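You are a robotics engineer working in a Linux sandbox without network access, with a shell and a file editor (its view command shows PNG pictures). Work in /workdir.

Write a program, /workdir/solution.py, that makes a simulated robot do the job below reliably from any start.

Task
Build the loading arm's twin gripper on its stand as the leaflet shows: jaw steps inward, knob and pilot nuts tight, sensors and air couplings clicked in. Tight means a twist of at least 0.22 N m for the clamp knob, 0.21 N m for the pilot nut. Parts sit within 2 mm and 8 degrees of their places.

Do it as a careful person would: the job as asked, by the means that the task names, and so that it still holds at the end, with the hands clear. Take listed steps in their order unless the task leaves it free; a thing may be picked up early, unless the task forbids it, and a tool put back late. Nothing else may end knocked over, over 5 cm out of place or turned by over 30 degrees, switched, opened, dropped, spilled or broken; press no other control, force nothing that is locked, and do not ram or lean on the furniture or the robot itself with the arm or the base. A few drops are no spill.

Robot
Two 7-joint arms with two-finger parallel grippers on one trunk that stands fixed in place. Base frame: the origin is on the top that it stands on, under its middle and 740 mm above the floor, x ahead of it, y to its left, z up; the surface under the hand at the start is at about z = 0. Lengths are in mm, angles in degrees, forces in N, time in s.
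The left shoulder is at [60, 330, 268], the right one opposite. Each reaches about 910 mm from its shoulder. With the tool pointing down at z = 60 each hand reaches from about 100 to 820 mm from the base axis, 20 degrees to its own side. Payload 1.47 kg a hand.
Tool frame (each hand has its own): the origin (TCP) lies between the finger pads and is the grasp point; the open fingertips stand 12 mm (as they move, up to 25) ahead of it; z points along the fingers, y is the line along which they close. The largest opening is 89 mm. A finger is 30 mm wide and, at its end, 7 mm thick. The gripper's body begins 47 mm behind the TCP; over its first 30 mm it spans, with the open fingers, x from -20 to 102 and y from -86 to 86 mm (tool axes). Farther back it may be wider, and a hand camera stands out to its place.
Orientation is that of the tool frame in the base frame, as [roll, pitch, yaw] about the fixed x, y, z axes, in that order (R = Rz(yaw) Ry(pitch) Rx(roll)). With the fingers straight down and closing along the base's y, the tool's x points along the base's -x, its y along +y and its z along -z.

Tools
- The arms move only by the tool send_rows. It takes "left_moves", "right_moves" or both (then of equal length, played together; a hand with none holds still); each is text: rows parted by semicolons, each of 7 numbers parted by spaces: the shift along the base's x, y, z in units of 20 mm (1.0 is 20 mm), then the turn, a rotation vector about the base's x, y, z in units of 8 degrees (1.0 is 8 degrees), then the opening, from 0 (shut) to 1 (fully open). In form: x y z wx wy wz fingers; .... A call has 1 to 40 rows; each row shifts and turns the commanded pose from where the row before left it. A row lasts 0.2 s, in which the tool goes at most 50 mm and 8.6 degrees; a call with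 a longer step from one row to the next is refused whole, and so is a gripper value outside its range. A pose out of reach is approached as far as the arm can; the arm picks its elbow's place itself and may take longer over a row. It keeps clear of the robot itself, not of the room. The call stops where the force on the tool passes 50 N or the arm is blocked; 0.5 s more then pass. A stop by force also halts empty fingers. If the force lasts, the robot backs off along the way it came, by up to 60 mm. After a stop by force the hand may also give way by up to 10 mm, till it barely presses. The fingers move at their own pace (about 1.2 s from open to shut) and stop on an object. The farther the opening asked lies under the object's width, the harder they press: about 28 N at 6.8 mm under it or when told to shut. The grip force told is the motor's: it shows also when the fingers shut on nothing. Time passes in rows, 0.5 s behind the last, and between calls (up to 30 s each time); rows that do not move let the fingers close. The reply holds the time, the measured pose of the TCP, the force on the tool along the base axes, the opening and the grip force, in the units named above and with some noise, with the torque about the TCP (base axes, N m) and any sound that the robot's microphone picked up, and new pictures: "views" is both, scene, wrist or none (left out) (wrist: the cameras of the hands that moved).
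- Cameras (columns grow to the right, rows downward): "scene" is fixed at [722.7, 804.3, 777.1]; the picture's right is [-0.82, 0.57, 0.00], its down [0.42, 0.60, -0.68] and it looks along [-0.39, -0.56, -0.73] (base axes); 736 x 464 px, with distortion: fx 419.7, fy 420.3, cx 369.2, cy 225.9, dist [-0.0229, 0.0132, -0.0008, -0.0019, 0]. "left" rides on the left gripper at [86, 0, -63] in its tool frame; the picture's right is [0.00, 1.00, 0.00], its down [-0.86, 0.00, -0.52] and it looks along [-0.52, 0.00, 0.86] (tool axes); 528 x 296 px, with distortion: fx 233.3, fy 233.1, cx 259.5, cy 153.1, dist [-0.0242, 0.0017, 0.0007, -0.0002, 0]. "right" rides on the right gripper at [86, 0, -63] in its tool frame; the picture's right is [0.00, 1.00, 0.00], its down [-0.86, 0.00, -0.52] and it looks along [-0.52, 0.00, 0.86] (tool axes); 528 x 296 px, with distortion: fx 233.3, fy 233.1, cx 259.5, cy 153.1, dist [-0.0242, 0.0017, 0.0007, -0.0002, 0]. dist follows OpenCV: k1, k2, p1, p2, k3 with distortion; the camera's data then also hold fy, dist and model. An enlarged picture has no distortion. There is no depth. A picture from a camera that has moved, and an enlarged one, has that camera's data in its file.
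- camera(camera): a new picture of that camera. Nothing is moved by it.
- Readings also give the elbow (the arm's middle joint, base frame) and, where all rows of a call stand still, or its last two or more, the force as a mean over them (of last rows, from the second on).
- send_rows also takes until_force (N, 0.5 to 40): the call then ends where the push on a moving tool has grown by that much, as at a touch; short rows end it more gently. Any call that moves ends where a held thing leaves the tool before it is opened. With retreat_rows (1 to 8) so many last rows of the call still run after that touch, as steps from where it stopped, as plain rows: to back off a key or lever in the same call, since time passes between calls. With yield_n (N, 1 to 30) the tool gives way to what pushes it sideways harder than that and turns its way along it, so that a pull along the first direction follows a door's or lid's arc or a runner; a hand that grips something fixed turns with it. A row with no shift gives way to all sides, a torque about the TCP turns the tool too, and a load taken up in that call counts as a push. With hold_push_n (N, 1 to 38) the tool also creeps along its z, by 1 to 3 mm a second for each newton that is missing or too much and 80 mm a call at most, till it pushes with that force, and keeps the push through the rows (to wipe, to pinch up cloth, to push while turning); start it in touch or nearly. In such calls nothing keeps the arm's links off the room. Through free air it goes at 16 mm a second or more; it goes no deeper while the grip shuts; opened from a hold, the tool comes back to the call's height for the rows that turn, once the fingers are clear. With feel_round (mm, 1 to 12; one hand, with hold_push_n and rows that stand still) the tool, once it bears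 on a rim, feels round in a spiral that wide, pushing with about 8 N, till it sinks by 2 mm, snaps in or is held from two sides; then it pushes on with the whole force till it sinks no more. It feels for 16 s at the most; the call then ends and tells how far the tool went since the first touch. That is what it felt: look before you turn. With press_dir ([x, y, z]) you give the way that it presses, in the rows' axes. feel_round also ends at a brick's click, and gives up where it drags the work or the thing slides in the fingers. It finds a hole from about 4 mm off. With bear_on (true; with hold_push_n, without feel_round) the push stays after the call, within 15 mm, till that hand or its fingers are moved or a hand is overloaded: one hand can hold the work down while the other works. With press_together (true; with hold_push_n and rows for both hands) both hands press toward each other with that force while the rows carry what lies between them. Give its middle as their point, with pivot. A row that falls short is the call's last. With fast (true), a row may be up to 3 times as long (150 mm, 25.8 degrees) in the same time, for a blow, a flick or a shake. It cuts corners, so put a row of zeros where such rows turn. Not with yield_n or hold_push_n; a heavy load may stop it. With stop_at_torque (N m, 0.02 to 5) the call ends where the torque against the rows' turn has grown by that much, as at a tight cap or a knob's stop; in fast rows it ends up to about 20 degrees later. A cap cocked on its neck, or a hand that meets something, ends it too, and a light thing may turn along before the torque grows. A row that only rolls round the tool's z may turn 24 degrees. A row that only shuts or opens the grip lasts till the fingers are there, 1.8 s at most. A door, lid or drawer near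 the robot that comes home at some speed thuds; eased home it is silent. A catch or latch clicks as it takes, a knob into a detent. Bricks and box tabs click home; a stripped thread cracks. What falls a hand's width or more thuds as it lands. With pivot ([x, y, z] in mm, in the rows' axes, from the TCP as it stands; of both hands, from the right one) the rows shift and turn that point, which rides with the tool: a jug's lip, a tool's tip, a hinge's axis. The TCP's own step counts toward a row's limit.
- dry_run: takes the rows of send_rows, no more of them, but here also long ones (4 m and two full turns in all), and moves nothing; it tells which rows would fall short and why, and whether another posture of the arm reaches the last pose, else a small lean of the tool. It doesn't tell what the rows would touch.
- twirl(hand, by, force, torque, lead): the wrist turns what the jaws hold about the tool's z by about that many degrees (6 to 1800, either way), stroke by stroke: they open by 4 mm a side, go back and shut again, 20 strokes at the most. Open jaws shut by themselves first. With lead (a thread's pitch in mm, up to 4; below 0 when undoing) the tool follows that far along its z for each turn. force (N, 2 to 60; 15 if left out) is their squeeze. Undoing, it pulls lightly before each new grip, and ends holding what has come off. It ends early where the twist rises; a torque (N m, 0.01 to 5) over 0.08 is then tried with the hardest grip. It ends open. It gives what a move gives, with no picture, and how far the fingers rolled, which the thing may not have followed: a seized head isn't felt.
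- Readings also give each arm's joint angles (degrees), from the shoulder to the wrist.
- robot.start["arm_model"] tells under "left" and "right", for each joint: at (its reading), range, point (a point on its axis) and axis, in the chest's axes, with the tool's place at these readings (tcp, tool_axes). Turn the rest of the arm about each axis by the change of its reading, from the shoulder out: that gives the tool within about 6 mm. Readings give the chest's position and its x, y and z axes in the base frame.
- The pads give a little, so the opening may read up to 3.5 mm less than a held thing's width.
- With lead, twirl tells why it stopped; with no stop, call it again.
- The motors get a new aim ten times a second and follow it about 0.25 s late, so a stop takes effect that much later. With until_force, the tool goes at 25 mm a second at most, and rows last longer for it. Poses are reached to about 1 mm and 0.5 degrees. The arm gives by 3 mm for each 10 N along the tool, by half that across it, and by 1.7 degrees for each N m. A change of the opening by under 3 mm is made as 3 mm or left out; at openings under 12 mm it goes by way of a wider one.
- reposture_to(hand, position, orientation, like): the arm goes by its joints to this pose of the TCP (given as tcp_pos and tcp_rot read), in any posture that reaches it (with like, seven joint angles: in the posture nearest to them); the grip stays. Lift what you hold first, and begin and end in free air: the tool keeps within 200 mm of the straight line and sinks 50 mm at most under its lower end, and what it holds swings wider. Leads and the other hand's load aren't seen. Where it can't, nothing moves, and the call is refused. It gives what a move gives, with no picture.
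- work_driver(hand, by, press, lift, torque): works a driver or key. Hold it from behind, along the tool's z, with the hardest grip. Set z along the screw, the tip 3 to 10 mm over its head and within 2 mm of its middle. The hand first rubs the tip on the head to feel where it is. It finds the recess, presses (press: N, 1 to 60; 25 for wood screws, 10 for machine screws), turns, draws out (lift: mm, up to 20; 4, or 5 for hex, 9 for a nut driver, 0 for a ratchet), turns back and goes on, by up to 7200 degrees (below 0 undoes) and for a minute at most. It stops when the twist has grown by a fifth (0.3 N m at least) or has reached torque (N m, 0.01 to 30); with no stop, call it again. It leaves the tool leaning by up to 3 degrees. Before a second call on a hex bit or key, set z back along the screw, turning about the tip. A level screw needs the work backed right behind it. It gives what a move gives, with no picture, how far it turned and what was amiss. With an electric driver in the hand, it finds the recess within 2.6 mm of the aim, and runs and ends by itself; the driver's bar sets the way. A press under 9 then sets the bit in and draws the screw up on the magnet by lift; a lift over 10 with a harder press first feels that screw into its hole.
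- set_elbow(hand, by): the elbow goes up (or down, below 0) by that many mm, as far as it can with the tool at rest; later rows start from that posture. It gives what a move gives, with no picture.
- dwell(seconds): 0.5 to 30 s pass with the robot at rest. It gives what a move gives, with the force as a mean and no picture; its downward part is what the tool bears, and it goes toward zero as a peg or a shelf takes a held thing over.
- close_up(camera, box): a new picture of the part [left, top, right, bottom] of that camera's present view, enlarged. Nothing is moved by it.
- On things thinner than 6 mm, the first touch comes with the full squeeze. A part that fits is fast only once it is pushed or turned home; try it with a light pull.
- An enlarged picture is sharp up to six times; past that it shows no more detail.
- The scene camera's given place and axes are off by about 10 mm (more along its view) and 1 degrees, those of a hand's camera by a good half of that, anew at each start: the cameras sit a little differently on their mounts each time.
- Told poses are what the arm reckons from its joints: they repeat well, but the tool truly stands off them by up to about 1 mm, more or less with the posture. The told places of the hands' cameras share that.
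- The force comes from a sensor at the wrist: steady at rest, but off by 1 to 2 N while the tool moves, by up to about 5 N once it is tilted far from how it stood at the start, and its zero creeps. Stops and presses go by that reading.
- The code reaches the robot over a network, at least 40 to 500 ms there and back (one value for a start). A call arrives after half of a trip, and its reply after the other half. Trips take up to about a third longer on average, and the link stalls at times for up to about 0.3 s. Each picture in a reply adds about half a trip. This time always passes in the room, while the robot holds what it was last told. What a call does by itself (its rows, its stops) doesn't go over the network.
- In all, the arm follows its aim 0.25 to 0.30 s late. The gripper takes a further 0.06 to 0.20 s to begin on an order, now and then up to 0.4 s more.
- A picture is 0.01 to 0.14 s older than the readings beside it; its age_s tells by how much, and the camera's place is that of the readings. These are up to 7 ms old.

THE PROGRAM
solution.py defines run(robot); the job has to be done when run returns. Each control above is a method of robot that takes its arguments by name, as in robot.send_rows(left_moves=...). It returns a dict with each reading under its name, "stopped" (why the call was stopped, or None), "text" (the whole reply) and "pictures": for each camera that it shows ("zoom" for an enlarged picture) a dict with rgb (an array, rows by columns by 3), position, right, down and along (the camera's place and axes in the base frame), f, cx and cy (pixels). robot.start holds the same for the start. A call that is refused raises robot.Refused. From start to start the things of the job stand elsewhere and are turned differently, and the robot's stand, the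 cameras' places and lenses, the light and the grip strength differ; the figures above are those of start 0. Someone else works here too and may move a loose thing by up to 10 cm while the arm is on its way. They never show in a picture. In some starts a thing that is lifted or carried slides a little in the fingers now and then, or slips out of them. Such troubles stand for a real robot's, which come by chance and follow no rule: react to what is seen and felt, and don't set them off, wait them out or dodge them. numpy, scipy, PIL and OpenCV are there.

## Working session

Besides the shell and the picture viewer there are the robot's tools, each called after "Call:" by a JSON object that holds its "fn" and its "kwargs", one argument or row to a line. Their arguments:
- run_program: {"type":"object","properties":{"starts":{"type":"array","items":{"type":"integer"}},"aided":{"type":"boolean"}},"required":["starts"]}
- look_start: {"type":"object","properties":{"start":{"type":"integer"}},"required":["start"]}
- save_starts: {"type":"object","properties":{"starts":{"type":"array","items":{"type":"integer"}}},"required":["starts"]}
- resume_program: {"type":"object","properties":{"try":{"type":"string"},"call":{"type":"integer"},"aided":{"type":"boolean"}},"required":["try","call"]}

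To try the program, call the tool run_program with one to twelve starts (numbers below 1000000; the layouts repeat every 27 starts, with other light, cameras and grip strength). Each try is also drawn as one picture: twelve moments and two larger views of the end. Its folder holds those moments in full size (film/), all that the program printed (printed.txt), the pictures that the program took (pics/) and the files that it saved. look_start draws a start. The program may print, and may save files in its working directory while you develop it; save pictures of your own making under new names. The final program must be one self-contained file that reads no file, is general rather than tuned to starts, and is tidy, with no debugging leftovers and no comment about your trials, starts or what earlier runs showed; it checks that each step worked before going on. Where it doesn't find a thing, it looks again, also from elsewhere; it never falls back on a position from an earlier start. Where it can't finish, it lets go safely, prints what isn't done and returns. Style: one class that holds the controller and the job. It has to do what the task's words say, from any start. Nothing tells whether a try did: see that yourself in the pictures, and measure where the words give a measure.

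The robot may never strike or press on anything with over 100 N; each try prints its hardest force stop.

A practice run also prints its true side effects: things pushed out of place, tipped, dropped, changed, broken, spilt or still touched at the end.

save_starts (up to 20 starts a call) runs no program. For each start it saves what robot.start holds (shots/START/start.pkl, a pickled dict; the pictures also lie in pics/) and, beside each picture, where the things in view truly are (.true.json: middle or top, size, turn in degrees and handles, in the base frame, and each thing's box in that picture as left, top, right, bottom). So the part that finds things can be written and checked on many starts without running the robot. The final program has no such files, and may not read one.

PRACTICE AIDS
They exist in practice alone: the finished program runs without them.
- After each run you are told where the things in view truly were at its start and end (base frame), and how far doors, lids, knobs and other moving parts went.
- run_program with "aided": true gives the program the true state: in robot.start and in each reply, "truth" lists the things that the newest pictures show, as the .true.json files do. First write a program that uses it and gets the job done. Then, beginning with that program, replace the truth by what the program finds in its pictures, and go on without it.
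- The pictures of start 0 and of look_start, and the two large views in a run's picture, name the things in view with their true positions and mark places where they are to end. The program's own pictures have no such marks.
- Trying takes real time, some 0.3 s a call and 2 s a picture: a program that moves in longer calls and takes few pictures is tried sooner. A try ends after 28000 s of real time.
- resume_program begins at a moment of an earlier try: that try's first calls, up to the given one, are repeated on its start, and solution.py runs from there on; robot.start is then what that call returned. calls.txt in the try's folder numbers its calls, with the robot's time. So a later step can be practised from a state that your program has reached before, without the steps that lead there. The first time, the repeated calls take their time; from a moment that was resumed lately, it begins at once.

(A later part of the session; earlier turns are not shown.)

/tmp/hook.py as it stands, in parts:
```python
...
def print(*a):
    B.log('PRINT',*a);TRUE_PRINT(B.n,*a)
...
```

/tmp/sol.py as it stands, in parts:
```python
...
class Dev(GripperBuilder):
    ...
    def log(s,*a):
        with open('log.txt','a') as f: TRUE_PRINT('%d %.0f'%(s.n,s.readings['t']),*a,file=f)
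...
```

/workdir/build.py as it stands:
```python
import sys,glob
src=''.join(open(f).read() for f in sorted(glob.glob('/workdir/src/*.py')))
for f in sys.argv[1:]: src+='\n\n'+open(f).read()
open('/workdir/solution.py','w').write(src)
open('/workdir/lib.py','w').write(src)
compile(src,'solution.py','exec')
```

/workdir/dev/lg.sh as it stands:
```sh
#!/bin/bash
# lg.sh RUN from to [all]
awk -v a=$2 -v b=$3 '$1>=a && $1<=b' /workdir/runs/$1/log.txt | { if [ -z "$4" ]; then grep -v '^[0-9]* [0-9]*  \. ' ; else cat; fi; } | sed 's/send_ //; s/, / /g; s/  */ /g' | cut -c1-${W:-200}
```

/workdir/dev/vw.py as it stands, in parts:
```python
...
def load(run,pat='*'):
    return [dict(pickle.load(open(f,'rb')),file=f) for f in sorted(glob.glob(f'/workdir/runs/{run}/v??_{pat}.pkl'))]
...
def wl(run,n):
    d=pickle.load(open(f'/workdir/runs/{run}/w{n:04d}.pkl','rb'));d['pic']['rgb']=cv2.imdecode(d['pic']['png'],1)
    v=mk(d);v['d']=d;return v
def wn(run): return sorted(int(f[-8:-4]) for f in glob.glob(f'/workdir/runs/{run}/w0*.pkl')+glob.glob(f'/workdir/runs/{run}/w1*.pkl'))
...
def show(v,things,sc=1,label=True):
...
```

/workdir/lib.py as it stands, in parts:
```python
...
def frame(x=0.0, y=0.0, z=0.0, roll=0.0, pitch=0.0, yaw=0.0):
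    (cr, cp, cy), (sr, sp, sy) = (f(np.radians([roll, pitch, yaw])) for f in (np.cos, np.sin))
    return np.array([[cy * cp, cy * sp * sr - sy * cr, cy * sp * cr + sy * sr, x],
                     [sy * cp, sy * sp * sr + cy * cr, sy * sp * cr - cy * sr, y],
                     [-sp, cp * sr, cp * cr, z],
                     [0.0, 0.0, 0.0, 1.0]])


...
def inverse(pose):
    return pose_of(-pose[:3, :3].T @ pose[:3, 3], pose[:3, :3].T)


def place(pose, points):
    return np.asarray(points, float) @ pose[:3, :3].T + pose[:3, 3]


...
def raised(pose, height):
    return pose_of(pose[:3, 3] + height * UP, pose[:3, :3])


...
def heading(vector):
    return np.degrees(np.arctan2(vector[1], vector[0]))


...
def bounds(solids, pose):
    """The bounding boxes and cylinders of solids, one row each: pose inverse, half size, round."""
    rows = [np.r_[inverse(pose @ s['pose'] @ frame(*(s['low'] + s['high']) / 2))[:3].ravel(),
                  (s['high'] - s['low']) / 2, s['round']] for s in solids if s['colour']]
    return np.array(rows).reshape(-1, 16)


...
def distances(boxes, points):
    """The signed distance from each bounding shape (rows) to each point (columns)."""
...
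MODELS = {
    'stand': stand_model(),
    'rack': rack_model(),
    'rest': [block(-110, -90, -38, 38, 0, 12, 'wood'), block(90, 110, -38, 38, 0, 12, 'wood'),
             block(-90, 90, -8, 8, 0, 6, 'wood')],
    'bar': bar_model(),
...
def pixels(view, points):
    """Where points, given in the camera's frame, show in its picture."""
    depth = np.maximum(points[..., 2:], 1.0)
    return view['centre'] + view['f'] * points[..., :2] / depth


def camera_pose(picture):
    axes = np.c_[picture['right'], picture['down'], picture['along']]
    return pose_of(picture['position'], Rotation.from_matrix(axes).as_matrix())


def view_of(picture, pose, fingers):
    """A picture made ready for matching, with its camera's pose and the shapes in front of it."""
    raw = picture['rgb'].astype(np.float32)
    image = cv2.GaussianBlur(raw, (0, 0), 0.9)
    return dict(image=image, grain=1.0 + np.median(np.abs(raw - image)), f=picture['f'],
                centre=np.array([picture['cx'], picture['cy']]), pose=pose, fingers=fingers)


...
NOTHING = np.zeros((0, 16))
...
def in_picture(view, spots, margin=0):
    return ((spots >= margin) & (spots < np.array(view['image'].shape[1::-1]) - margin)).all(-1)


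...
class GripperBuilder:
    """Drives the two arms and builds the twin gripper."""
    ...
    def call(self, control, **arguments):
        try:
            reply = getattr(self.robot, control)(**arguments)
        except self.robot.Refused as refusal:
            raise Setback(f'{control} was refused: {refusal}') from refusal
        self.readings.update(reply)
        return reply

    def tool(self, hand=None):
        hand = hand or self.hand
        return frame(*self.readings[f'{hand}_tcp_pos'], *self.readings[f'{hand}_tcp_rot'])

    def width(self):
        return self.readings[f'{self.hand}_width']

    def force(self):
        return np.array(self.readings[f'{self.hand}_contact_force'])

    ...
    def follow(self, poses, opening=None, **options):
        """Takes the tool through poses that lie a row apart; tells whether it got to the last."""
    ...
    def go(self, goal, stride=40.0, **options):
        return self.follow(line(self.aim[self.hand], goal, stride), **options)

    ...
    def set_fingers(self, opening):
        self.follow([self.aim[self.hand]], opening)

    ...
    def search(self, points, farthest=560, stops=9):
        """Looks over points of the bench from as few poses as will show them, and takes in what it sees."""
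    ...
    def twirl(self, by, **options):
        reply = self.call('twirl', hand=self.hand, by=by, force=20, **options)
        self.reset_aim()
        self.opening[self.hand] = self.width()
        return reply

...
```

View /workdir/runs/015_start38/film.png

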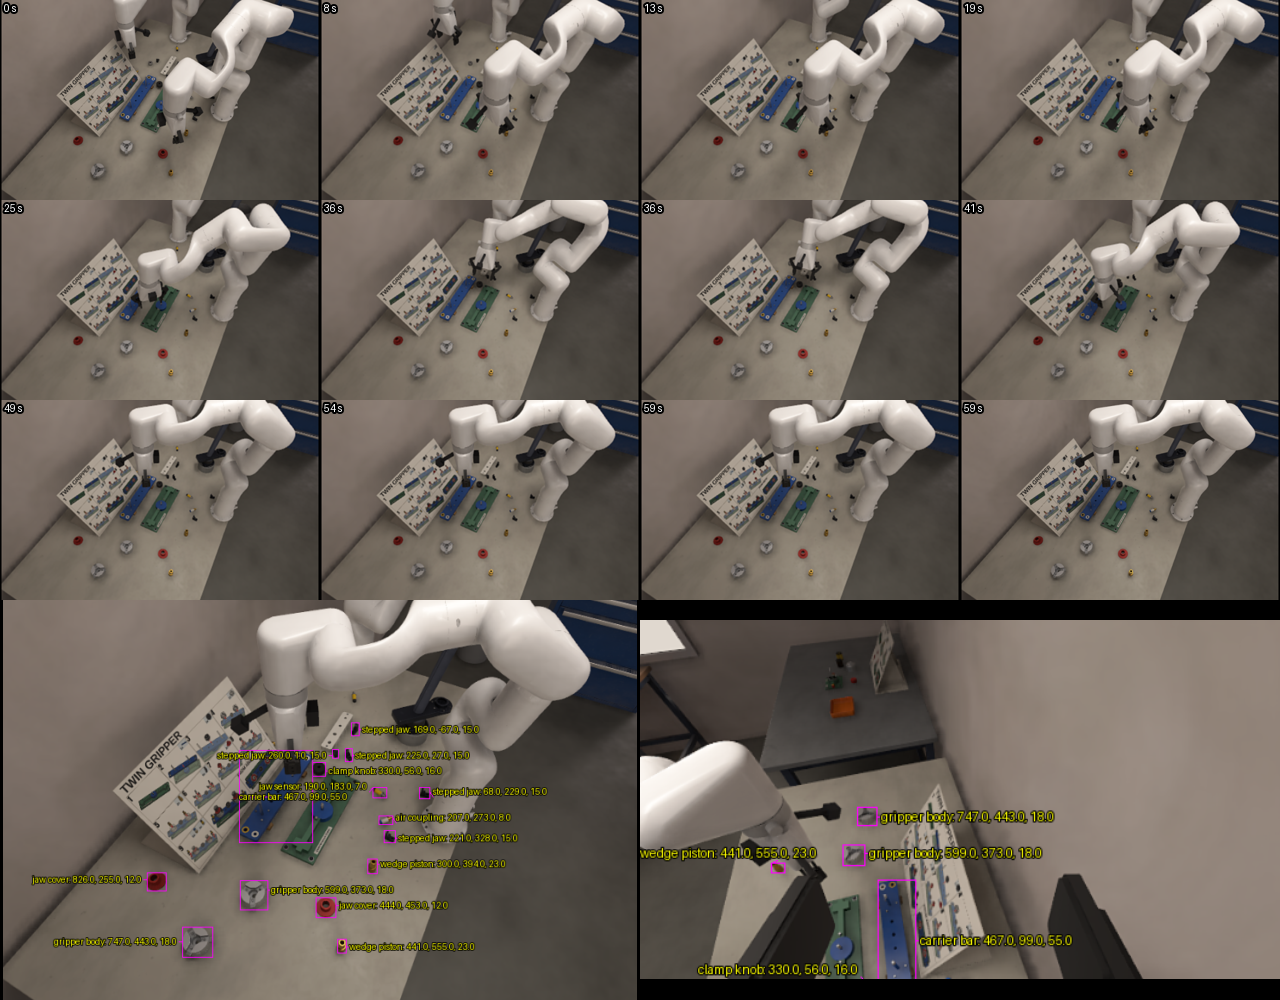

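```bash
cd /workdir; cat > dev/t19.py <<'E'
from vw import *
import json
def scores(views,kind='stand',colour='green'):
    cell, solids = 5.0, [solid for solid in MODELS[kind] if solid['colour'] == colour]
    x, y = np.meshgrid(np.arange(-100, 1000, cell), np.arange(-800, 800, cell), indexing='ij')
    plan = np.stack([x, y, np.full(x.shape, solids[0]['high'][2])], -1)
    total=np.zeros(x.shape, np.float32)
    for view in (with_colours(view) for view in views):
        local = place(inverse(view['pose']), plan)
        spots = np.float32(pixels(view, local))
        hue = cv2.remap(np.float32(view['hues'][colour]), spots[..., 0], spots[..., 1], cv2.INTER_LINEAR)
        total=np.maximum(total,hue*(in_picture(view, spots) & (local[..., 2] > 20)))
    steps, yaws = np.arange(-38, 39) * cell, np.arange(-180, 0, 3.0)
    patch = np.stack([*np.meshgrid(steps, steps, indexing='ij'), np.full((77, 77), 3.0)], -1).reshape(-1, 3)
    S=[]
    for yaw in yaws:
        away = distances(bounds(solids, frame(yaw=yaw)), patch).min(0).reshape(77, 77)
        mask = np.float32((away <= 0) - 0.6 * ((away > 4) & (away < 24))) / (away <= 0).sum()
        S.append(cv2.filter2D(np.float32(total), -1, np.float32(mask), borderType=cv2.BORDER_CONSTANT))
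    S=np.array(S);k,i,j=np.unravel_index(S.argmax(),S.shape)
    return '%.2f %d %d %d'%(S.max(),x[i,j],y[i,j],yaws[k])
def pic(f):
    d=json.load(open(f+'.json'));d['rgb']=cv2.imread(f+'.png')[:,:,::-1];d.setdefault('f',d.get('fx'));return d
for run in sorted(glob.glob('runs/01[245]_*')):
    P=[pic(f'{run}/pics/000_{c}') for c in('scene','left','right')]
    V=[view_of(p,camera_pose(p),NOTHING) for p in P]
    fs=glob.glob(run+'/state*.pk');b=pickle.load(open(fs[0],'rb'))['bench'] if fs else frame()
    print(run[5:],'|',scores(V[:1]),'|',scores(V[1:]),'|',scores(V),'|',b[:2,3].round(),heading(b[:,0]).round())
E
./py dev/t19.py
```

```text
012_start0 | 0.81 375 215 -135 | 0.70 380 205 -141 | 0.83 380 210 -141 | [368. 198.] -135.0
012_start1 | 0.80 380 -185 -45 | 0.57 375 -205 -45 | 0.83 380 -185 -48 | [0. 0.] 0.0
012_start10 | 0.79 375 215 -135 | 0.48 420 235 -138 | 0.89 380 210 -138 | [0. 0.] 0.0
012_start2 | 0.82 360 245 -135 | 0.71 370 270 -135 | 0.91 360 245 -135 | [368. 269.] -135.0
012_start4 | 0.82 355 205 -135 | 0.66 370 195 -138 | 0.86 365 195 -138 | [0. 0.] 0.0
012_start5 | 0.81 365 260 -135 | 0.78 380 270 -138 | 0.89 365 255 -138 | [368. 268.] -135.0
012_start7 | 0.81 345 -280 -45 | 0.74 370 -270 -45 | 0.83 360 -270 -48 | [ 367. -268.] -45.0
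012_start8 | 0.79 340 260 -135 | 0.55 355 245 -132 | 0.86 350 255 -138 | [0. 0.] 0.0
014_start11 | 0.80 335 195 -135 | 0.82 375 195 -135 | 0.85 350 190 -141 | [368. 198.] -135.0
014_start12 | 0.80 390 260 -135 | 0.78 410 230 -135 | 0.81 405 235 -132 | [403. 233.] -135.0
014_start13 | 0.79 370 185 -135 | 0.74 365 190 -135 | 0.90 370 185 -135 | [368. 198.] -135.0
014_start14 | 0.78 395 -285 -45 | 0.81 370 -270 -45 | 0.85 385 -280 -48 | [ 367. -269.] -45.0
014_start15 | 0.79 385 -255 -45 | 0.66 380 -280 -48 | 0.82 385 -255 -48 | [ 368. -269.] -45.0
014_start16 | 0.81 400 230 -135 | 0.82 405 230 -135 | 0.89 405 230 -135 | [403. 234.] -135.0
014_start17 | 0.81 360 260 -135 | 0.88 365 270 -135 | 0.93 360 265 -135 | [368. 269.] -135.0
014_start18 | 0.79 375 260 -135 | 0.79 375 270 -138 | 0.88 375 260 -135 | [368. 269.] -135.0
014_start19 | 0.71 315 190 -138 | 0.37 330 200 -126 | 0.89 315 195 -135 | [297. 198.] -135.0
014_start3 | 0.79 340 -275 -45 | 0.85 360 -270 -45 | 0.88 355 -270 -48 | [ 368. -268.] -45.0
014_start6 | 0.81 350 280 -135 | 0.76 375 270 -135 | 0.86 360 270 -138 | [368. 269.] -135.0
014_start9 | 0.81 355 210 -135 | 0.81 380 200 -135 | 0.83 365 195 -138 | [368. 198.] -135.0
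015_start1 | 0.80 380 -185 -45 | 0.57 375 -205 -45 | 0.83 380 -185 -48 | [ 368. -198.] -45.0
015_start2 | 0.82 360 245 -135 | 0.71 370 270 -135 | 0.91 360 245 -135 | [368. 269.] -135.0
015_start27 | 0.81 355 205 -135 | 0.79 370 200 -138 | 0.89 360 195 -138 | [367. 198.] -135.0
015_start30 | 0.79 360 -265 -45 | 0.85 370 -275 -45 | 0.90 365 -270 -45 | [ 367. -269.] -45.0
015_start31 | 0.80 380 195 -135 | 0.74 370 195 -135 | 0.88 380 200 -135 | [368. 198.] -135.0
015_start32 | 0.45 340 265 -132 | 0.73 375 265 -135 | 0.80 370 265 -138 | [367. 268.] -135.0
015_start34 | 0.79 370 -280 -45 | 0.74 375 -270 -48 | 0.84 370 -275 -45 | [ 368. -269.] -45.0
015_start36 | 0.80 385 205 -135 | 0.76 375 195 -135 | 0.88 385 205 -135 | [368. 198.] -135.0
015_start37 | 0.81 345 175 -135 | 0.77 370 195 -138 | 0.90 355 180 -135 | [368. 198.] -135.0
015_start38 | 0.41 405 205 -126 | 0.53 380 195 -135 | 0.59 380 195 -135 | [0. 0.] 0.0
015_start46 | 0.82 300 195 -135 | 0.28 400 185 -90 | 0.82 305 195 -138 | [297. 198.] -135.0
015_start8 | 0.79 340 260 -135 | 0.55 355 245 -132 | 0.86 350 255 -138 | [333. 233.] -135.0
```

```bash
cd /workdir; cat dev/t17.py; ./py dev/t17.py 2>&1 | cut -c1-230 | head -50; W=260 dev/lg.sh 015_start27 418 447 all
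```

```text
import re,glob,numpy as np
for f in sorted(glob.glob('runs/01[2-9]_start*/log.txt')+glob.glob('runs/02*_start*/log.txt')):
    L=open(f).read().split('\n');kind=None
    for i,l in enumerate(L):
        m=re.search(r'STEP \d+ (\w+)',l)
        if m: kind=m[1]
        if ' SEAT ' in l and kind in('knob','nut'):
            V=lambda l:np.array(re.findall(r'\[([^\]]*)\]',l)[0].split(),float)
            seat=V(l);rest=[]
            for k in L[i+1:]:
                if 'STEP' in k: break
                rest.append(k)
            d=[k for k in rest if "until_force': 5" in k or "until_force': 4" in k];tw=[k for k in rest if 'twirl' in k]
            if not d or not tw: continue
            tot=sum(float(re.search(r'rolled: ([-\d.]+)',k)[1]) for k in tw)
            b=rest[rest.index(tw[0])-1]
            print(f[5:-8],kind,(V(d[0])-seat).round(1),'STOP' if 'stopped' in d[0] else '    ',(V(b)-seat).round(1),re.search(r'F (\[.*?\])',b)[1],'first',(V(tw[0])-seat)[2].round(1),'tot',tot,'end',(V(tw[-1])-seat)[2].round(1))
012_start0 knob [ 0.  -0.1 10.6]      [ 0.  -0.1 10.6] [-0.6, 0.4, -0.6] first 6.4 tot 2354.0 end 3.2
012_start0 nut [-0.1 -0.9  8.7]      [-0.1 -0.9  8.7] [-0.6, 0.1, -0.8] first 4.0 tot 2255.0 end -1.5
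012_start0 nut [ 0.5  0.  12.8] STOP [ 0.5  0.  12.8] [-1.4, 0.6, 0.0] first 8.2 tot 2378.0 end 3.9
012_start2 knob [ 0.2  0.6 14.1] STOP [ 0.2  0.6 14.1] [0.0, 0.3, 0.1] first 11.3 tot 2363.0 end 9.2
012_start2 nut [-0.5  0.  11.5] STOP [-0.5  0.  11.5] [0.9, -0.3, -0.6] first 7.6 tot 2322.0 end 1.1
012_start2 nut [-0.2  0.3  9. ]      [-0.2  0.3  9. ] [0.7, -0.5, -1.0] first 2.5 tot 2284.0 end -2.6
012_start5 knob [ 0.4 -0.4 15.3] STOP [ 0.4 -0.4 15.3] [-0.7, 0.5, 0.4] first 13.2 tot 2382.0 end 10.4
012_start5 nut [ 0.1  0.  12.9] STOP [ 0.1  0.  12.9] [-0.9, 1.2, 0.1] first 10.0 tot 2362.0 end 5.4
012_start7 knob [-0.1  0.  14.5] STOP [-0.1  0.  14.5] [0.0, -0.6, 0.1] first 10.5 tot 2369.0 end 6.8
012_start7 nut [-0.4 -0.6 12.4] STOP [-0.4 -0.6 12.4] [-1.7, -0.2, 0.2] first 8.6 tot 2372.0 end 4.8
012_start7 nut [-0.2 -0.1  8.9]      [-0.2 -0.1  8.9] [-1.6, -0.2, -1.0] first 4.1 tot 2231.0 end -0.6
015_start1 knob [ 0.6  0.2 15.1] STOP [ 0.9 -0.2 15.1] [-0.1, -0.3, -0.5] first 11.4 tot 2409.0 end -1.1
015_start1 nut [ 0.5  0.6 13.1] STOP [ 0.2  0.1 12.7] [-0.2, -0.4, -1.1] first 6.9 tot 2389.0 end -0.9
015_start1 nut [-0.2  0.1  9.7]      [ 0.3 -0.1  9.5] [0.0, -0.5, -1.0] first 4.3 tot 2379.0 end -0.1
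015_start2 knob [-0.2 -0.1 14.3] STOP [ 0.2 -0.2 14.9] [-0.1, 0.2, 0.3] first 8.8 tot 2433.0 end -0.9
015_start27 knob [ 0.3  0.3 13.7] STOP [ 0.1  0.1 14.2] [0.0, -0.3, -0.5] first 8.8 tot 2416.0 end -1.9
015_start27 nut [-0.6  0.5  9.7]      [-0.6  0.   9.8] [0.2, -0.3, -0.7] first 3.5 tot 2451.0 end -3.0
015_start27 nut [-0.1 -0.3  8.7]      [-0.1 -0.3  9.2] [-1.0, -3.2, -1.0] first 11.9 tot 250.0 end 10.6
015_start30 knob [ 0.2 -0.2 14.7] STOP [ 0.8 -0.1 14.5] [-0.1, 0.0, -0.4] first 9.7 tot 2456.0 end -0.8
015_start30 nut [-0.5 -0.5 11.6] STOP [ 0.1 -0.8 12.2] [-0.3, -0.1, -0.3] first 5.9 tot 2443.0 end -1.5
015_start30 nut [-0.5  0.5 11.1] STOP [-0.2  0.  11.9] [-0.5, -0.4, 0.8] first 5.3 tot 2379.0 end -0.9
015_start31 knob [ 0.2 -0.6 11.1]      [-0.1 -0.7 11.2] [0.3, -0.3, -0.1] first 6.4 tot 2416.0 end -1.0
015_start31 nut [-0.3 -0.6  9. ]      [-0.2 -0.5  9. ] [-0.1, -1.0, -1.2] first 4.2 tot 2334.0 end -1.0
015_start31 nut [ 0.1 -0.4  9.5]      [-0.3 -1.   8.8] [0.0, -1.8, -1.1] first 6.1 tot 2212.0 end -0.4
015_start32 knob [-0.4  0.3 13.7] STOP [ 0.5 -0.1 14.5] [-0.4, -0.4, 0.2] first 9.9 tot 2461.0 end -0.9
015_start32 nut [ 0.  -0.3 12.2] STOP [ 0.  -0.2 12.4] [-0.5, -1.4, -0.5] first 7.2 tot 2461.0 end -0.9
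015_start34 knob [ 0.1  0.  15. ] STOP [ 0.2 -0.2 15. ] [0.1, 0.4, -0.5] first 10.3 tot 2457.0 end -0.2
015_start34 nut [ 0.  -0.3 13.1] STOP [-0.2 -0.2 13.1] [0.0, 0.4, -0.8] first 7.4 tot 2442.0 end -0.3
015_start34 nut [-0.8  0.1  7.7] STOP [0.  0.3 7.7] [0.5, 1.4, -0.2] first 2.9 tot 2179.0 end -0.8
015_start36 knob [-0.5 -0.1 14.5] STOP [-0.4  0.2 14.3] [-0.7, -0.2, -0.3] first 9.9 tot 2417.0 end -0.9
015_start36 nut [-0.4  0.3 11.5] STOP [ 0.  -0.1 11.9] [-0.3, -0.2, -0.9] first 6.3 tot 2394.0 end -1.6
015_start36 nut [ 0.5 -0.6 12.5] STOP [ 0.3 -1.1 12.6] [0.0, 0.3, -1.5] first 7.3 tot 2443.0 end -1.2
015_start37 knob [ 0.   0.2 14.5] STOP [ 0.3 -0.5 15.1] [-0.1, -0.4, 0.1] first 12.2 tot 2416.0 end -1.4
015_start46 knob [ 0.1  0.4 14.5] STOP [ 0.1  0.4 14.5] [-2.1, -0.8, 0.8] first 9.3 tot 2458.0 end -2.8
419 1296 . 3 [147.2 21.3 93.5] F [0.3 0.5 0.4] w 88.9 J3 30 J7 -11 
420 1297 . set_e 1 {'by': 250} [147.2 21.2 93.5] F [0.4 0.3 0.2] w 88.9 J3 30 J7 -11 ['left OOR: row 1']
421 1297 INSPECT nut[280 -30 0] y59 t0 e0.00 c0.00 -> nut[280 -30 0] y135 t0 e0.49 c0.72
421 1297 GRASP left nut direct cost 7 lean 0 open 37 [147.3 21.5 31.3]
422 1301 . 5 [147.5 21.4 85.3] F [-0.1 0.2 0.4] w 36.9 J3 31 J7 -11 
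423 1304 . 11 {'until_force': 7} [147.3 21.5 31.7] F [0.0 -0.2 -0.2] w 36.9 J3 34 J7 -3 
424 1305 . 1 [147.3 21.7 31.5] F [0.5 0.0 0.0] w 27.3 J3 34 J7 -3 
425 1309 . 9 [146.9 21.2 99.2] F [0.2 0.1 -0.5] w 27.3 J3 30 J7 -11 
427 1311 . 7 [307.3 138.5 167.4] F [0.0 0.0 -0.8] w 27.3 J3 12 J7 -12 
428 1311 HELD [-0.2 -0. -0.1] [-0. 0. -0.] 0.66
428 1311 STAND [0.05 0.05 0.57] 0.02
428 1311 SEAT [306.8 137.7 131.6] lean 0
429 1314 . 2 [306.3 137. 150.5] F [0.0 -0.1 -0.5] w 27.3 J3 12 J7 -13 
430 1316 . 7 {'until_force': 5} [306.7 137.4 140.3] F [0.0 0.5 -0.3] w 27.3 J3 12 J7 -13 
431 1319 . 11 [306.7 137.4 140.8] F [-1.0 -3.2 -1.0] w 27.3 J3 27 J7 62 
432 1343 . twirl 1 {'by': 1800 'force': 20 'torque': 0.3 'lead': 2.6} [311.6 140.9 143.5] F [0.2 0.3 0.1] w 0.0 J3 0 J7 4 ['fingers rolled: 250.0' 'strokes: 2' 'stopped: the grip shut on nothing']
433 1344 . 1 {'until_force': 6} [307.3 137.3 142.1] F [0.2 0.6 0.0] w 0.0 J3 0 J7 4 
434 1346 . twirl 1 {'by': 1800 'force': 20 'torque': 0.3 'lead': 2.6} [307.3 137.5 142. ] F [0.1 0.5 0.4] w 0.0 J3 0 J7 4 ['fingers rolled: 0.0' 'strokes: 0' 'stopped: the jaws are shut and hold nothing']
435 1347 . 1 {'until_force': 6} [306.2 137.8 141.1] F [0.3 0.3 0.2] w 0.0 J3 1 J7 4 
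436 1349 . twirl 1 {'by': 1800 'force': 20 'torque': 0.3 'lead': 2.6} [306.3 137.8 141.2] F [0.2 0.3 0.1] w 0.0 J3 1 J7 4 ['fingers rolled: 0.0' 'strokes: 0' 'stopped: the jaws are shut and hold nothing']
437 1350 . 1 {'until_force': 6} [306.4 137.6 142.3] F [-0.2 0.3 0.3] w 0.0 J3 1 J7 4 
438 1352 . twirl 1 {'by': 1800 'force': 20 'torque': 0.3 'lead': 2.6} [306.3 137.6 142.2] F [-0.3 0.2 0.5] w 0.0 J3 1 J7 4 ['fingers rolled: 0.0' 'strokes: 0' 'stopped: the jaws are shut and hold nothing']
439 1354 . 1 {'until_force': 6} [307.4 137.5 142.2] F [0.1 0.1 0.3] w 0.0 J3 0 J7 4 
440 1356 . twirl 1 {'by': 1800 'force': 20 'torque': 0.3 'lead': 2.6} [307.3 137.5 142.2] F [0.2 0.3 0.0] w 0.0 J3 0 J7 4 ['fingers rolled: 0.0' 'strokes: 0' 'stopped: the jaws are shut and hold nothing']
441 1357 . 1 {'until_force': 6} [306.4 137.8 141. ] F [0.3 -0.1 0.0] w 0.0 J3 1 J7 4 
442 1359 . twirl 1 {'by': 1800 'force': 20 'torque': 0.3 'lead': 2.6} [306.5 137.8 141.1] F [0.7 -0.3 0.0] w 0.0 J3 1 J7 4 ['fingers rolled: 0.0' 'strokes: 0' 'stopped: the jaws are shut and hold nothing']
443 1360 . 1 {'until_force': 6} [307.2 137.5 142.3] F [0.0 0.1 0.4] w 0.0 J3 0 J7 4 
444 1362 . twirl 1 {'by': -1800 'force': 20 'lead': -2.6} [307.2 137.5 142.2] F [0.0 0.1 0.3] w 0.0 J3 0 J7 4 ['fingers rolled: 0.0' 'strokes: 0' 'stopped: the jaws are shut and hold nothing']
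444 1362 PRINT Setback: the nut does not run down its thread and get tight.
445 1364 . 3 [306.7 138.1 165.3] F [0.7 -0.1 0.3] w 0.0 J3 1 J7 4 
445 1364 PRINT Setback: the nut slipped out of the fingers.
446 1365 . 1 [306.7 138.1 165.1] F [0.6 0.1 0.6] w 8.1 J3 1 J7 4 
447 1366 . 2 [307.1 137.8 175.7] F [0.1 -0.4 0.5] w 8.1 J3 1 J7 4 
447 1366 STEP 15 nut real 2506 cpu 225
```

```bash
cd /workdir; cat > dev/t20.py <<'E'
import re,glob,numpy as np
V=lambda l:np.array(re.findall(r'\[([^\]]*)\]',l)[0].split(),float)
J=lambda l:re.search(r'J3 (\S+) J7 (\S+)',l).groups()
for f in sorted(glob.glob('runs/015_start*/log.txt')):
    L=open(f).read().split('\n')
    for i,l in enumerate(L):
        if 'twirl' in l and ' SEAT ' in ''.join(L[i-4:i]):
            print(f[9:-8],J(L[i-2]),J(L[i-1]),J(l),(V(l)-V(L[i-1])).round(1),re.search(r'rolled: ([-\d.]+)',l)[1],re.search(r'strokes: (\d+)',l)[1],re.search(r'F (\[.*?\])',L[i-1])[1])
E
./py dev/t20.py; cat dev/h_thread.py; cat runs/016_start31/printed.txt | cut -c1-200; grep -n "twirl" runs/015_start27/calls.txt | head -30 | cut -c1-250 | tail -12
```

```text
start1 ('-4', '-5') ('-12', '-71') ('29', '157') [-0.5  0.6 -3.7] 1140.0 7 [-0.1, -0.3, -0.5]
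start1 ('-7', '-3') ('-18', '-67') ('53', '175') [-0.2 -0.9 -5.8] 1180.0 7 [-0.2, -0.4, -1.1]
start1 ('11', '-6') ('3', '-75') ('23', '161') [-0.8  0.1 -5.2] 1140.0 7 [0.0, -0.5, -1.0]
start2 ('-36', '10') ('-20', '81') ('-53', '-175') [-0.7  1.  -6.1] 1170.0 7 [-0.1, 0.2, 0.3]
start27 ('2', '-7') ('12', '72') ('-10', '-162') [ 0.8  0.1 -5.4] 1140.0 7 [0.0, -0.3, -0.5]
start27 ('0', '-3') ('8', '73') ('-11', '-153') [ 0.6  0.6 -6.3] 1130.0 7 [0.2, -0.3, -0.7]
start27 ('12', '-13') ('27', '62') ('0', '4') [4.9 3.5 2.7] 250.0 2 [-1.0, -3.2, -1.0]
start30 ('7', '-6') ('-3', '-73') ('64', '175') [-0.3  0.3 -4.8] 1180.0 7 [-0.1, 0.0, -0.4]
start30 ('13', '-11') ('-1', '-74') ('47', '175') [-0.5  0.3 -6.3] 1180.0 7 [-0.3, -0.1, -0.3]
start30 ('0', '0') ('-7', '-73') ('17', '161') [-0.2 -0.3 -6.6] 1140.0 7 [-0.5, -0.4, 0.8]
start31 ('5', '-8') ('16', '71') ('-10', '-164') [ 0.3  0.  -4.8] 1140.0 7 [0.3, -0.3, -0.1]
start31 ('-15', '0') ('-6', '76') ('-15', '-163') [-0.1  0.7 -4.8] 1140.0 7 [-0.1, -1.0, -1.2]
start31 ('12', '-12') ('27', '62') ('-54', '-175') [ 0.9 -0.7 -2.7] 1180.0 7 [0.0, -1.8, -1.1]
start32 ('-12', '0') ('0', '74') ('-64', '-175') [ 0.3 -0.2 -4.6] 1180.0 7 [-0.4, -0.4, 0.2]
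start32 ('-32', '8') ('-21', '80') ('-68', '-175') [ 0.4 -0.3 -5.2] 1180.0 7 [-0.5, -1.4, -0.5]
start34 ('19', '-10') ('7', '-77') ('65', '175') [-1.2  0.6 -4.7] 1180.0 7 [0.1, 0.4, -0.5]
start34 ('-1', '-3') ('-15', '-65') ('47', '175') [-0.6 -0.1 -5.7] 1180.0 7 [0.0, 0.4, -0.8]
start34 ('4', '-1') ('-3', '-74') ('18', '161') [-0.4 -0.2 -4.8] 1140.0 7 [0.5, 1.4, -0.2]
start36 ('0', '-6') ('9', '71') ('-9', '-162') [ 0.2 -0.3 -4.4] 1140.0 7 [-0.7, -0.2, -0.3]
start36 ('-3', '-3') ('4', '74') ('-11', '-163') [-1.1  0.  -5.6] 1140.0 7 [-0.3, -0.2, -0.9]
start36 ('13', '-13') ('28', '62') ('-55', '-175') [-0.3  0.8 -5.3] 1180.0 7 [0.0, 0.3, -1.5]
start37 ('28', '-14') ('39', '63') ('-4', '-154') [-0.2  0.  -2.9] 1130.0 7 [-0.1, -0.4, 0.1]
start46 ('-7', '3') ('8', '71') ('-54', '-175') [-0.4  0.2 -5.2] 1180.0 7 [-2.1, -0.8, 0.8]
def run(robot):
    np.set_printoptions(precision=1,suppress=True,linewidth=200)
    robot.start.setdefault('pictures',{})
    b=GripperBuilder(robot);b.hand='left';b.opening['left']=0
    T0=b.tool();seat=raised(T0,76.3-T0[2,3]);seat[:2,3]=[367.1,198.3]
    def tr():
        r=b.call('camera',camera='scene');return [(t['centre']) for t in r.get('truth',[]) if 'knob' in t['name']] if isinstance(r.get('truth'),list) else str(r.get('truth'))[:200]
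    print(b.tool()[:3,3],tr())
    for dx,dy,yaw in ((0,0,0),(0.5,0,0),(-0.5,0,0),(0,0.6,0),(0,-0.6,0),(0,0,20)):
        A=nudged(seat,np.array([dx,dy,0,0,0,yaw]))
        b.go(raised(A,21),8);b.follow([b.aim['left']]*2);out=[]
        b.go(raised(A,4),1.5,until_force=5)
        print((dx,dy,yaw),b.tool()[:3,3]-seat[:3,3],b.force(),b.width(),tr())
        ok=b.go(raised(A,22),1.5,until_force=5)
        print('   up',ok,b.tool()[:3,3]-seat[:3,3],b.force())
        if not ok: break
[367.  197.8  98.2] [[368.0, 198.0, 78.0]]
(0, 0, 0) [-0.3 -0.3  7.8] [ 0.1 -0.4  0.5] 36.0 [[368.0, 198.0, 64.0]]
   up False [-0.3 -0.3  7.8] [ 0.2 -0.3  0.2]
112:112 365.8 s twirl
114:114 415.0 s twirl
396:396 1125.4 s twirl
398:398 1188.7 s twirl
400:400 1245.7 s twirl
432:432 1342.6 s twirl
434:434 1345.9 s twirl
436:436 1349.2 s twirl
438:438 1352.5 s twirl
440:440 1355.8 s twirl
442:442 1359.1 s twirl
444:444 1362.3 s twirl
```

```bash
cd /workdir; cat > dev/h_thread.py <<'E'
def run(robot):
    np.set_printoptions(precision=1,suppress=True,linewidth=200)
    robot.start.setdefault('pictures',{})
    b=GripperBuilder(robot);b.hand='left';b.opening['left']=0
    T0=b.tool();seat=raised(T0,76.3-T0[2,3]);seat[:2,3]=[367.1,198.3]
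    def tr():
        r=b.call('camera',camera='scene');return [(t['centre']) for t in r.get('truth',[]) if 'knob' in t['name']]
    st=lambda:(b.tool()[:3,3]-seat[:3,3],b.force(),b.width())
    b.go(raised(seat,21),8);b.follow([b.aim['left']]*2)
    for h in (15,13.5,12,10.5,9):
        ok=b.go(raised(seat,h),1.5,until_force=5);print('down',h,ok,*st())
        ok=b.go(raised(seat,20),1.5,until_force=4);print('   up',ok,*st())
        if not ok: break
    print(tr())
    ok=b.go(raised(seat,8),1.5,until_force=5);print('down',ok,*st(),tr())
    b.set_fingers(48);print('open',*st(),tr())
    r=b.twirl(360,torque=.3,lead=2.6);print(r.get('fingers rolled'),r['stopped'],*st(),tr())
    r=b.twirl(720,torque=.3,lead=2.6);print(r.get('fingers rolled'),r['stopped'],*st(),tr())
E
./py build.py dev/h_thread.py
```

```text
(no output)
```

Call:
{"fn": "resume_program", "kwargs": {
  "try": "015_start31",
  "call": 93,
  "aided": true
}}

```text
start 31: the program ran to its end; ended at 280 s after 21 calls; force stops 0; side effects: none; picture: runs/017_start31/film.png
truly, at the start (base frame, mm): carrier bar middle [533.0, 83.0, 50.0], turned -134.0 degrees; gripper body middle [504.0, 385.0, 18.0], turned 47.0 degrees; wedge piston middle [523.0, 524.0, 23.0], turned 39.0 degrees; jaw cover middle [601.0, 277.0, 12.0], turned 138.0 degrees; stepped jaw middle [392.0, 125.0, 15.0], turned 118.0 degrees; stepped jaw middle [150.0, 231.0, 15.0], turned 70.0 degrees; stepped jaw middle [384.0, -243.0, 15.0], turned 84.0 degrees; gripper body middle [319.0, 319.0, 18.0], turned 45.0 degrees; wedge piston middle [409.0, 359.0, 23.0], turned 127.0 degrees; jaw cover middle [759.0, 211.0, 12.0], turned -104.0 degrees; stepped jaw middle [490.0, 217.0, 15.0], turned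 72.0 degrees; stepped jaw middle [117.0, -93.0, 15.0], turned 42.0 degrees; stepped jaw middle [347.0, -44.0, 15.0], turned -37.0 degrees; clamp knob middle [352.0, -178.0, 16.0], turned -102.0 degrees; pilot nut middle [272.0, -126.0, 11.0], turned 150.0 degrees; jaw sensor middle [134.0, 171.0, 7.0], turned 142.0 degrees
truly, at the end (base frame, mm): carrier bar middle [368.0, 198.0, 71.0], turned -135.0 degrees; gripper body middle [504.0, 385.0, 18.0], turned 47.0 degrees; wedge piston middle [523.0, 524.0, 23.0], turned 39.0 degrees; jaw cover middle [601.0, 277.0, 12.0], turned 138.0 degrees; stepped jaw middle [392.0, 125.0, 15.0], turned 118.0 degrees; stepped jaw middle [150.0, 231.0, 15.0], turned 70.0 degrees; stepped jaw middle [384.0, -243.0, 15.0], turned 84.0 degrees; gripper body middle [319.0, 319.0, 18.0], turned 45.0 degrees; wedge piston middle [409.0, 359.0, 23.0], turned 127.0 degrees; jaw cover middle [759.0, 211.0, 12.0], turned -104.0 degrees; stepped jaw middle [490.0, 217.0, 15.0], turned 72.0 degrees; stepped jaw middle [117.0, -93.0, 15.0], turned 42.0 degrees; stepped jaw middle [347.0, -44.0, 15.0], turned -37.0 degrees; clamp knob middle [368.0, 198.0, 60.0], turned -84.0 degrees; pilot nut middle [272.0, -126.0, 11.0], turned 150.0 degrees; jaw sensor middle [134.0, 171.0, 7.0], turned 142.0 degrees
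down 15 True [ 0.3  0.2 14.5] [ 0.2 -0.2 -0.1] 36.0
   up True [ 0.1  0.3 20.3] [ 0.  -0.4 -0.4] 36.0
down 13.5 False [ 0.5 -0.1 14.6] [ 0.1 -0.3  0.6] 36.0
   up True [ 0.1  0.  20.8] [ 0.2 -0.2 -0.3] 36.0
down 12 True [ 0.1  0.1 12.1] [ 0.3 -0.4 -0.4] 36.0
   up True [-0.1  0.2 20.5] [ 0.1 -0.4 -0.3] 36.0
down 10.5 True [ 0.4  0.2 10.6] [ 0.2 -0.3 -0.2] 36.0
   up True [ 0.1  0.1 20.4] [ 0.2 -0.3 -0.4] 36.0
down 9 True [ 0.2 -0.2  8.4] [-0.2 -0.7 -0.3] 36.0
   up True [ 0.2  0.1 20.3] [ 0.4 -0.3 -0.4] 36.0
[[368.0, 198.0, 76.0]]
down True [-0.5 -0.5  8. ] [-1.1 -3.  -1. ] 36.0 [[368.0, 198.0, 64.0]]
open [0.1 0.5 7.8] [-0.1 -0.4  0.6] 48.0 [[368.0, 198.0, 64.0]]
360.0 None [ 0.6 -0.4  6.8] [ 0.1 -0.2  0. ] 54.0 [[368.0, 198.0, 62.0]]
720.0 None [ 0.3 -0.6  3.9] [ 0.4 -0.4  0.2] 54.0 [[368.0, 198.0, 60.0]]
```

```bash
cd /workdir; W=230 dev/lg.sh 015_start27 447 520 | head -30; cat > /tmp/a.py <<'E'
from vw import *
run='015_start27';W=[w for w in wn(run) if w>447][:6];print(W)
ims=[]
for w in W:
    v=wl(run,w);ims.append(cv2.resize(show(v,[],1),(640,360)))
cv2.imwrite('v/a.png',np.vstack([np.hstack(ims[i:i+2]) for i in(0,2,4)]))
E
./py /tmp/a.py
```

```text
447 1366 STEP 15 nut real 2506 cpu 225
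459 1378 SEARCH left 68 {'rack': 1 'rest': 1 'nut': 1 'coupling': 2 'sensor': 2}
462 1407 INSPECT nut[-36 233 0] y135 t0 e0.49 c0.77 -> nut[-41 233 0] y135 t0 e0.34 c0.51
462 1407 GRASP left nut move cost 65 lean 10 open 37 [551.5 69.8 29. ]
465 1416 PRINT Setback: the nut is not between the pads as planned.
467 1420 STEP 15 nut real 2582 cpu 250
470 1434 INSPECT nut[-41 233 0] y135 t0 e0.34 c0.51 -> None
480 1451 SEARCH left 59 {'rack': 1 'rest': 1 'nut': 1 'coupling': 2 'sensor': 2}
484 1474 INSPECT nut[-40 235 0] y135 t0 e0.35 c0.74 -> None
492 1485 SEARCH left 58 {'rack': 1 'rest': 1 'coupling': 2 'sensor': 2}
[450, 451, 454, 455, 458, 459]
```

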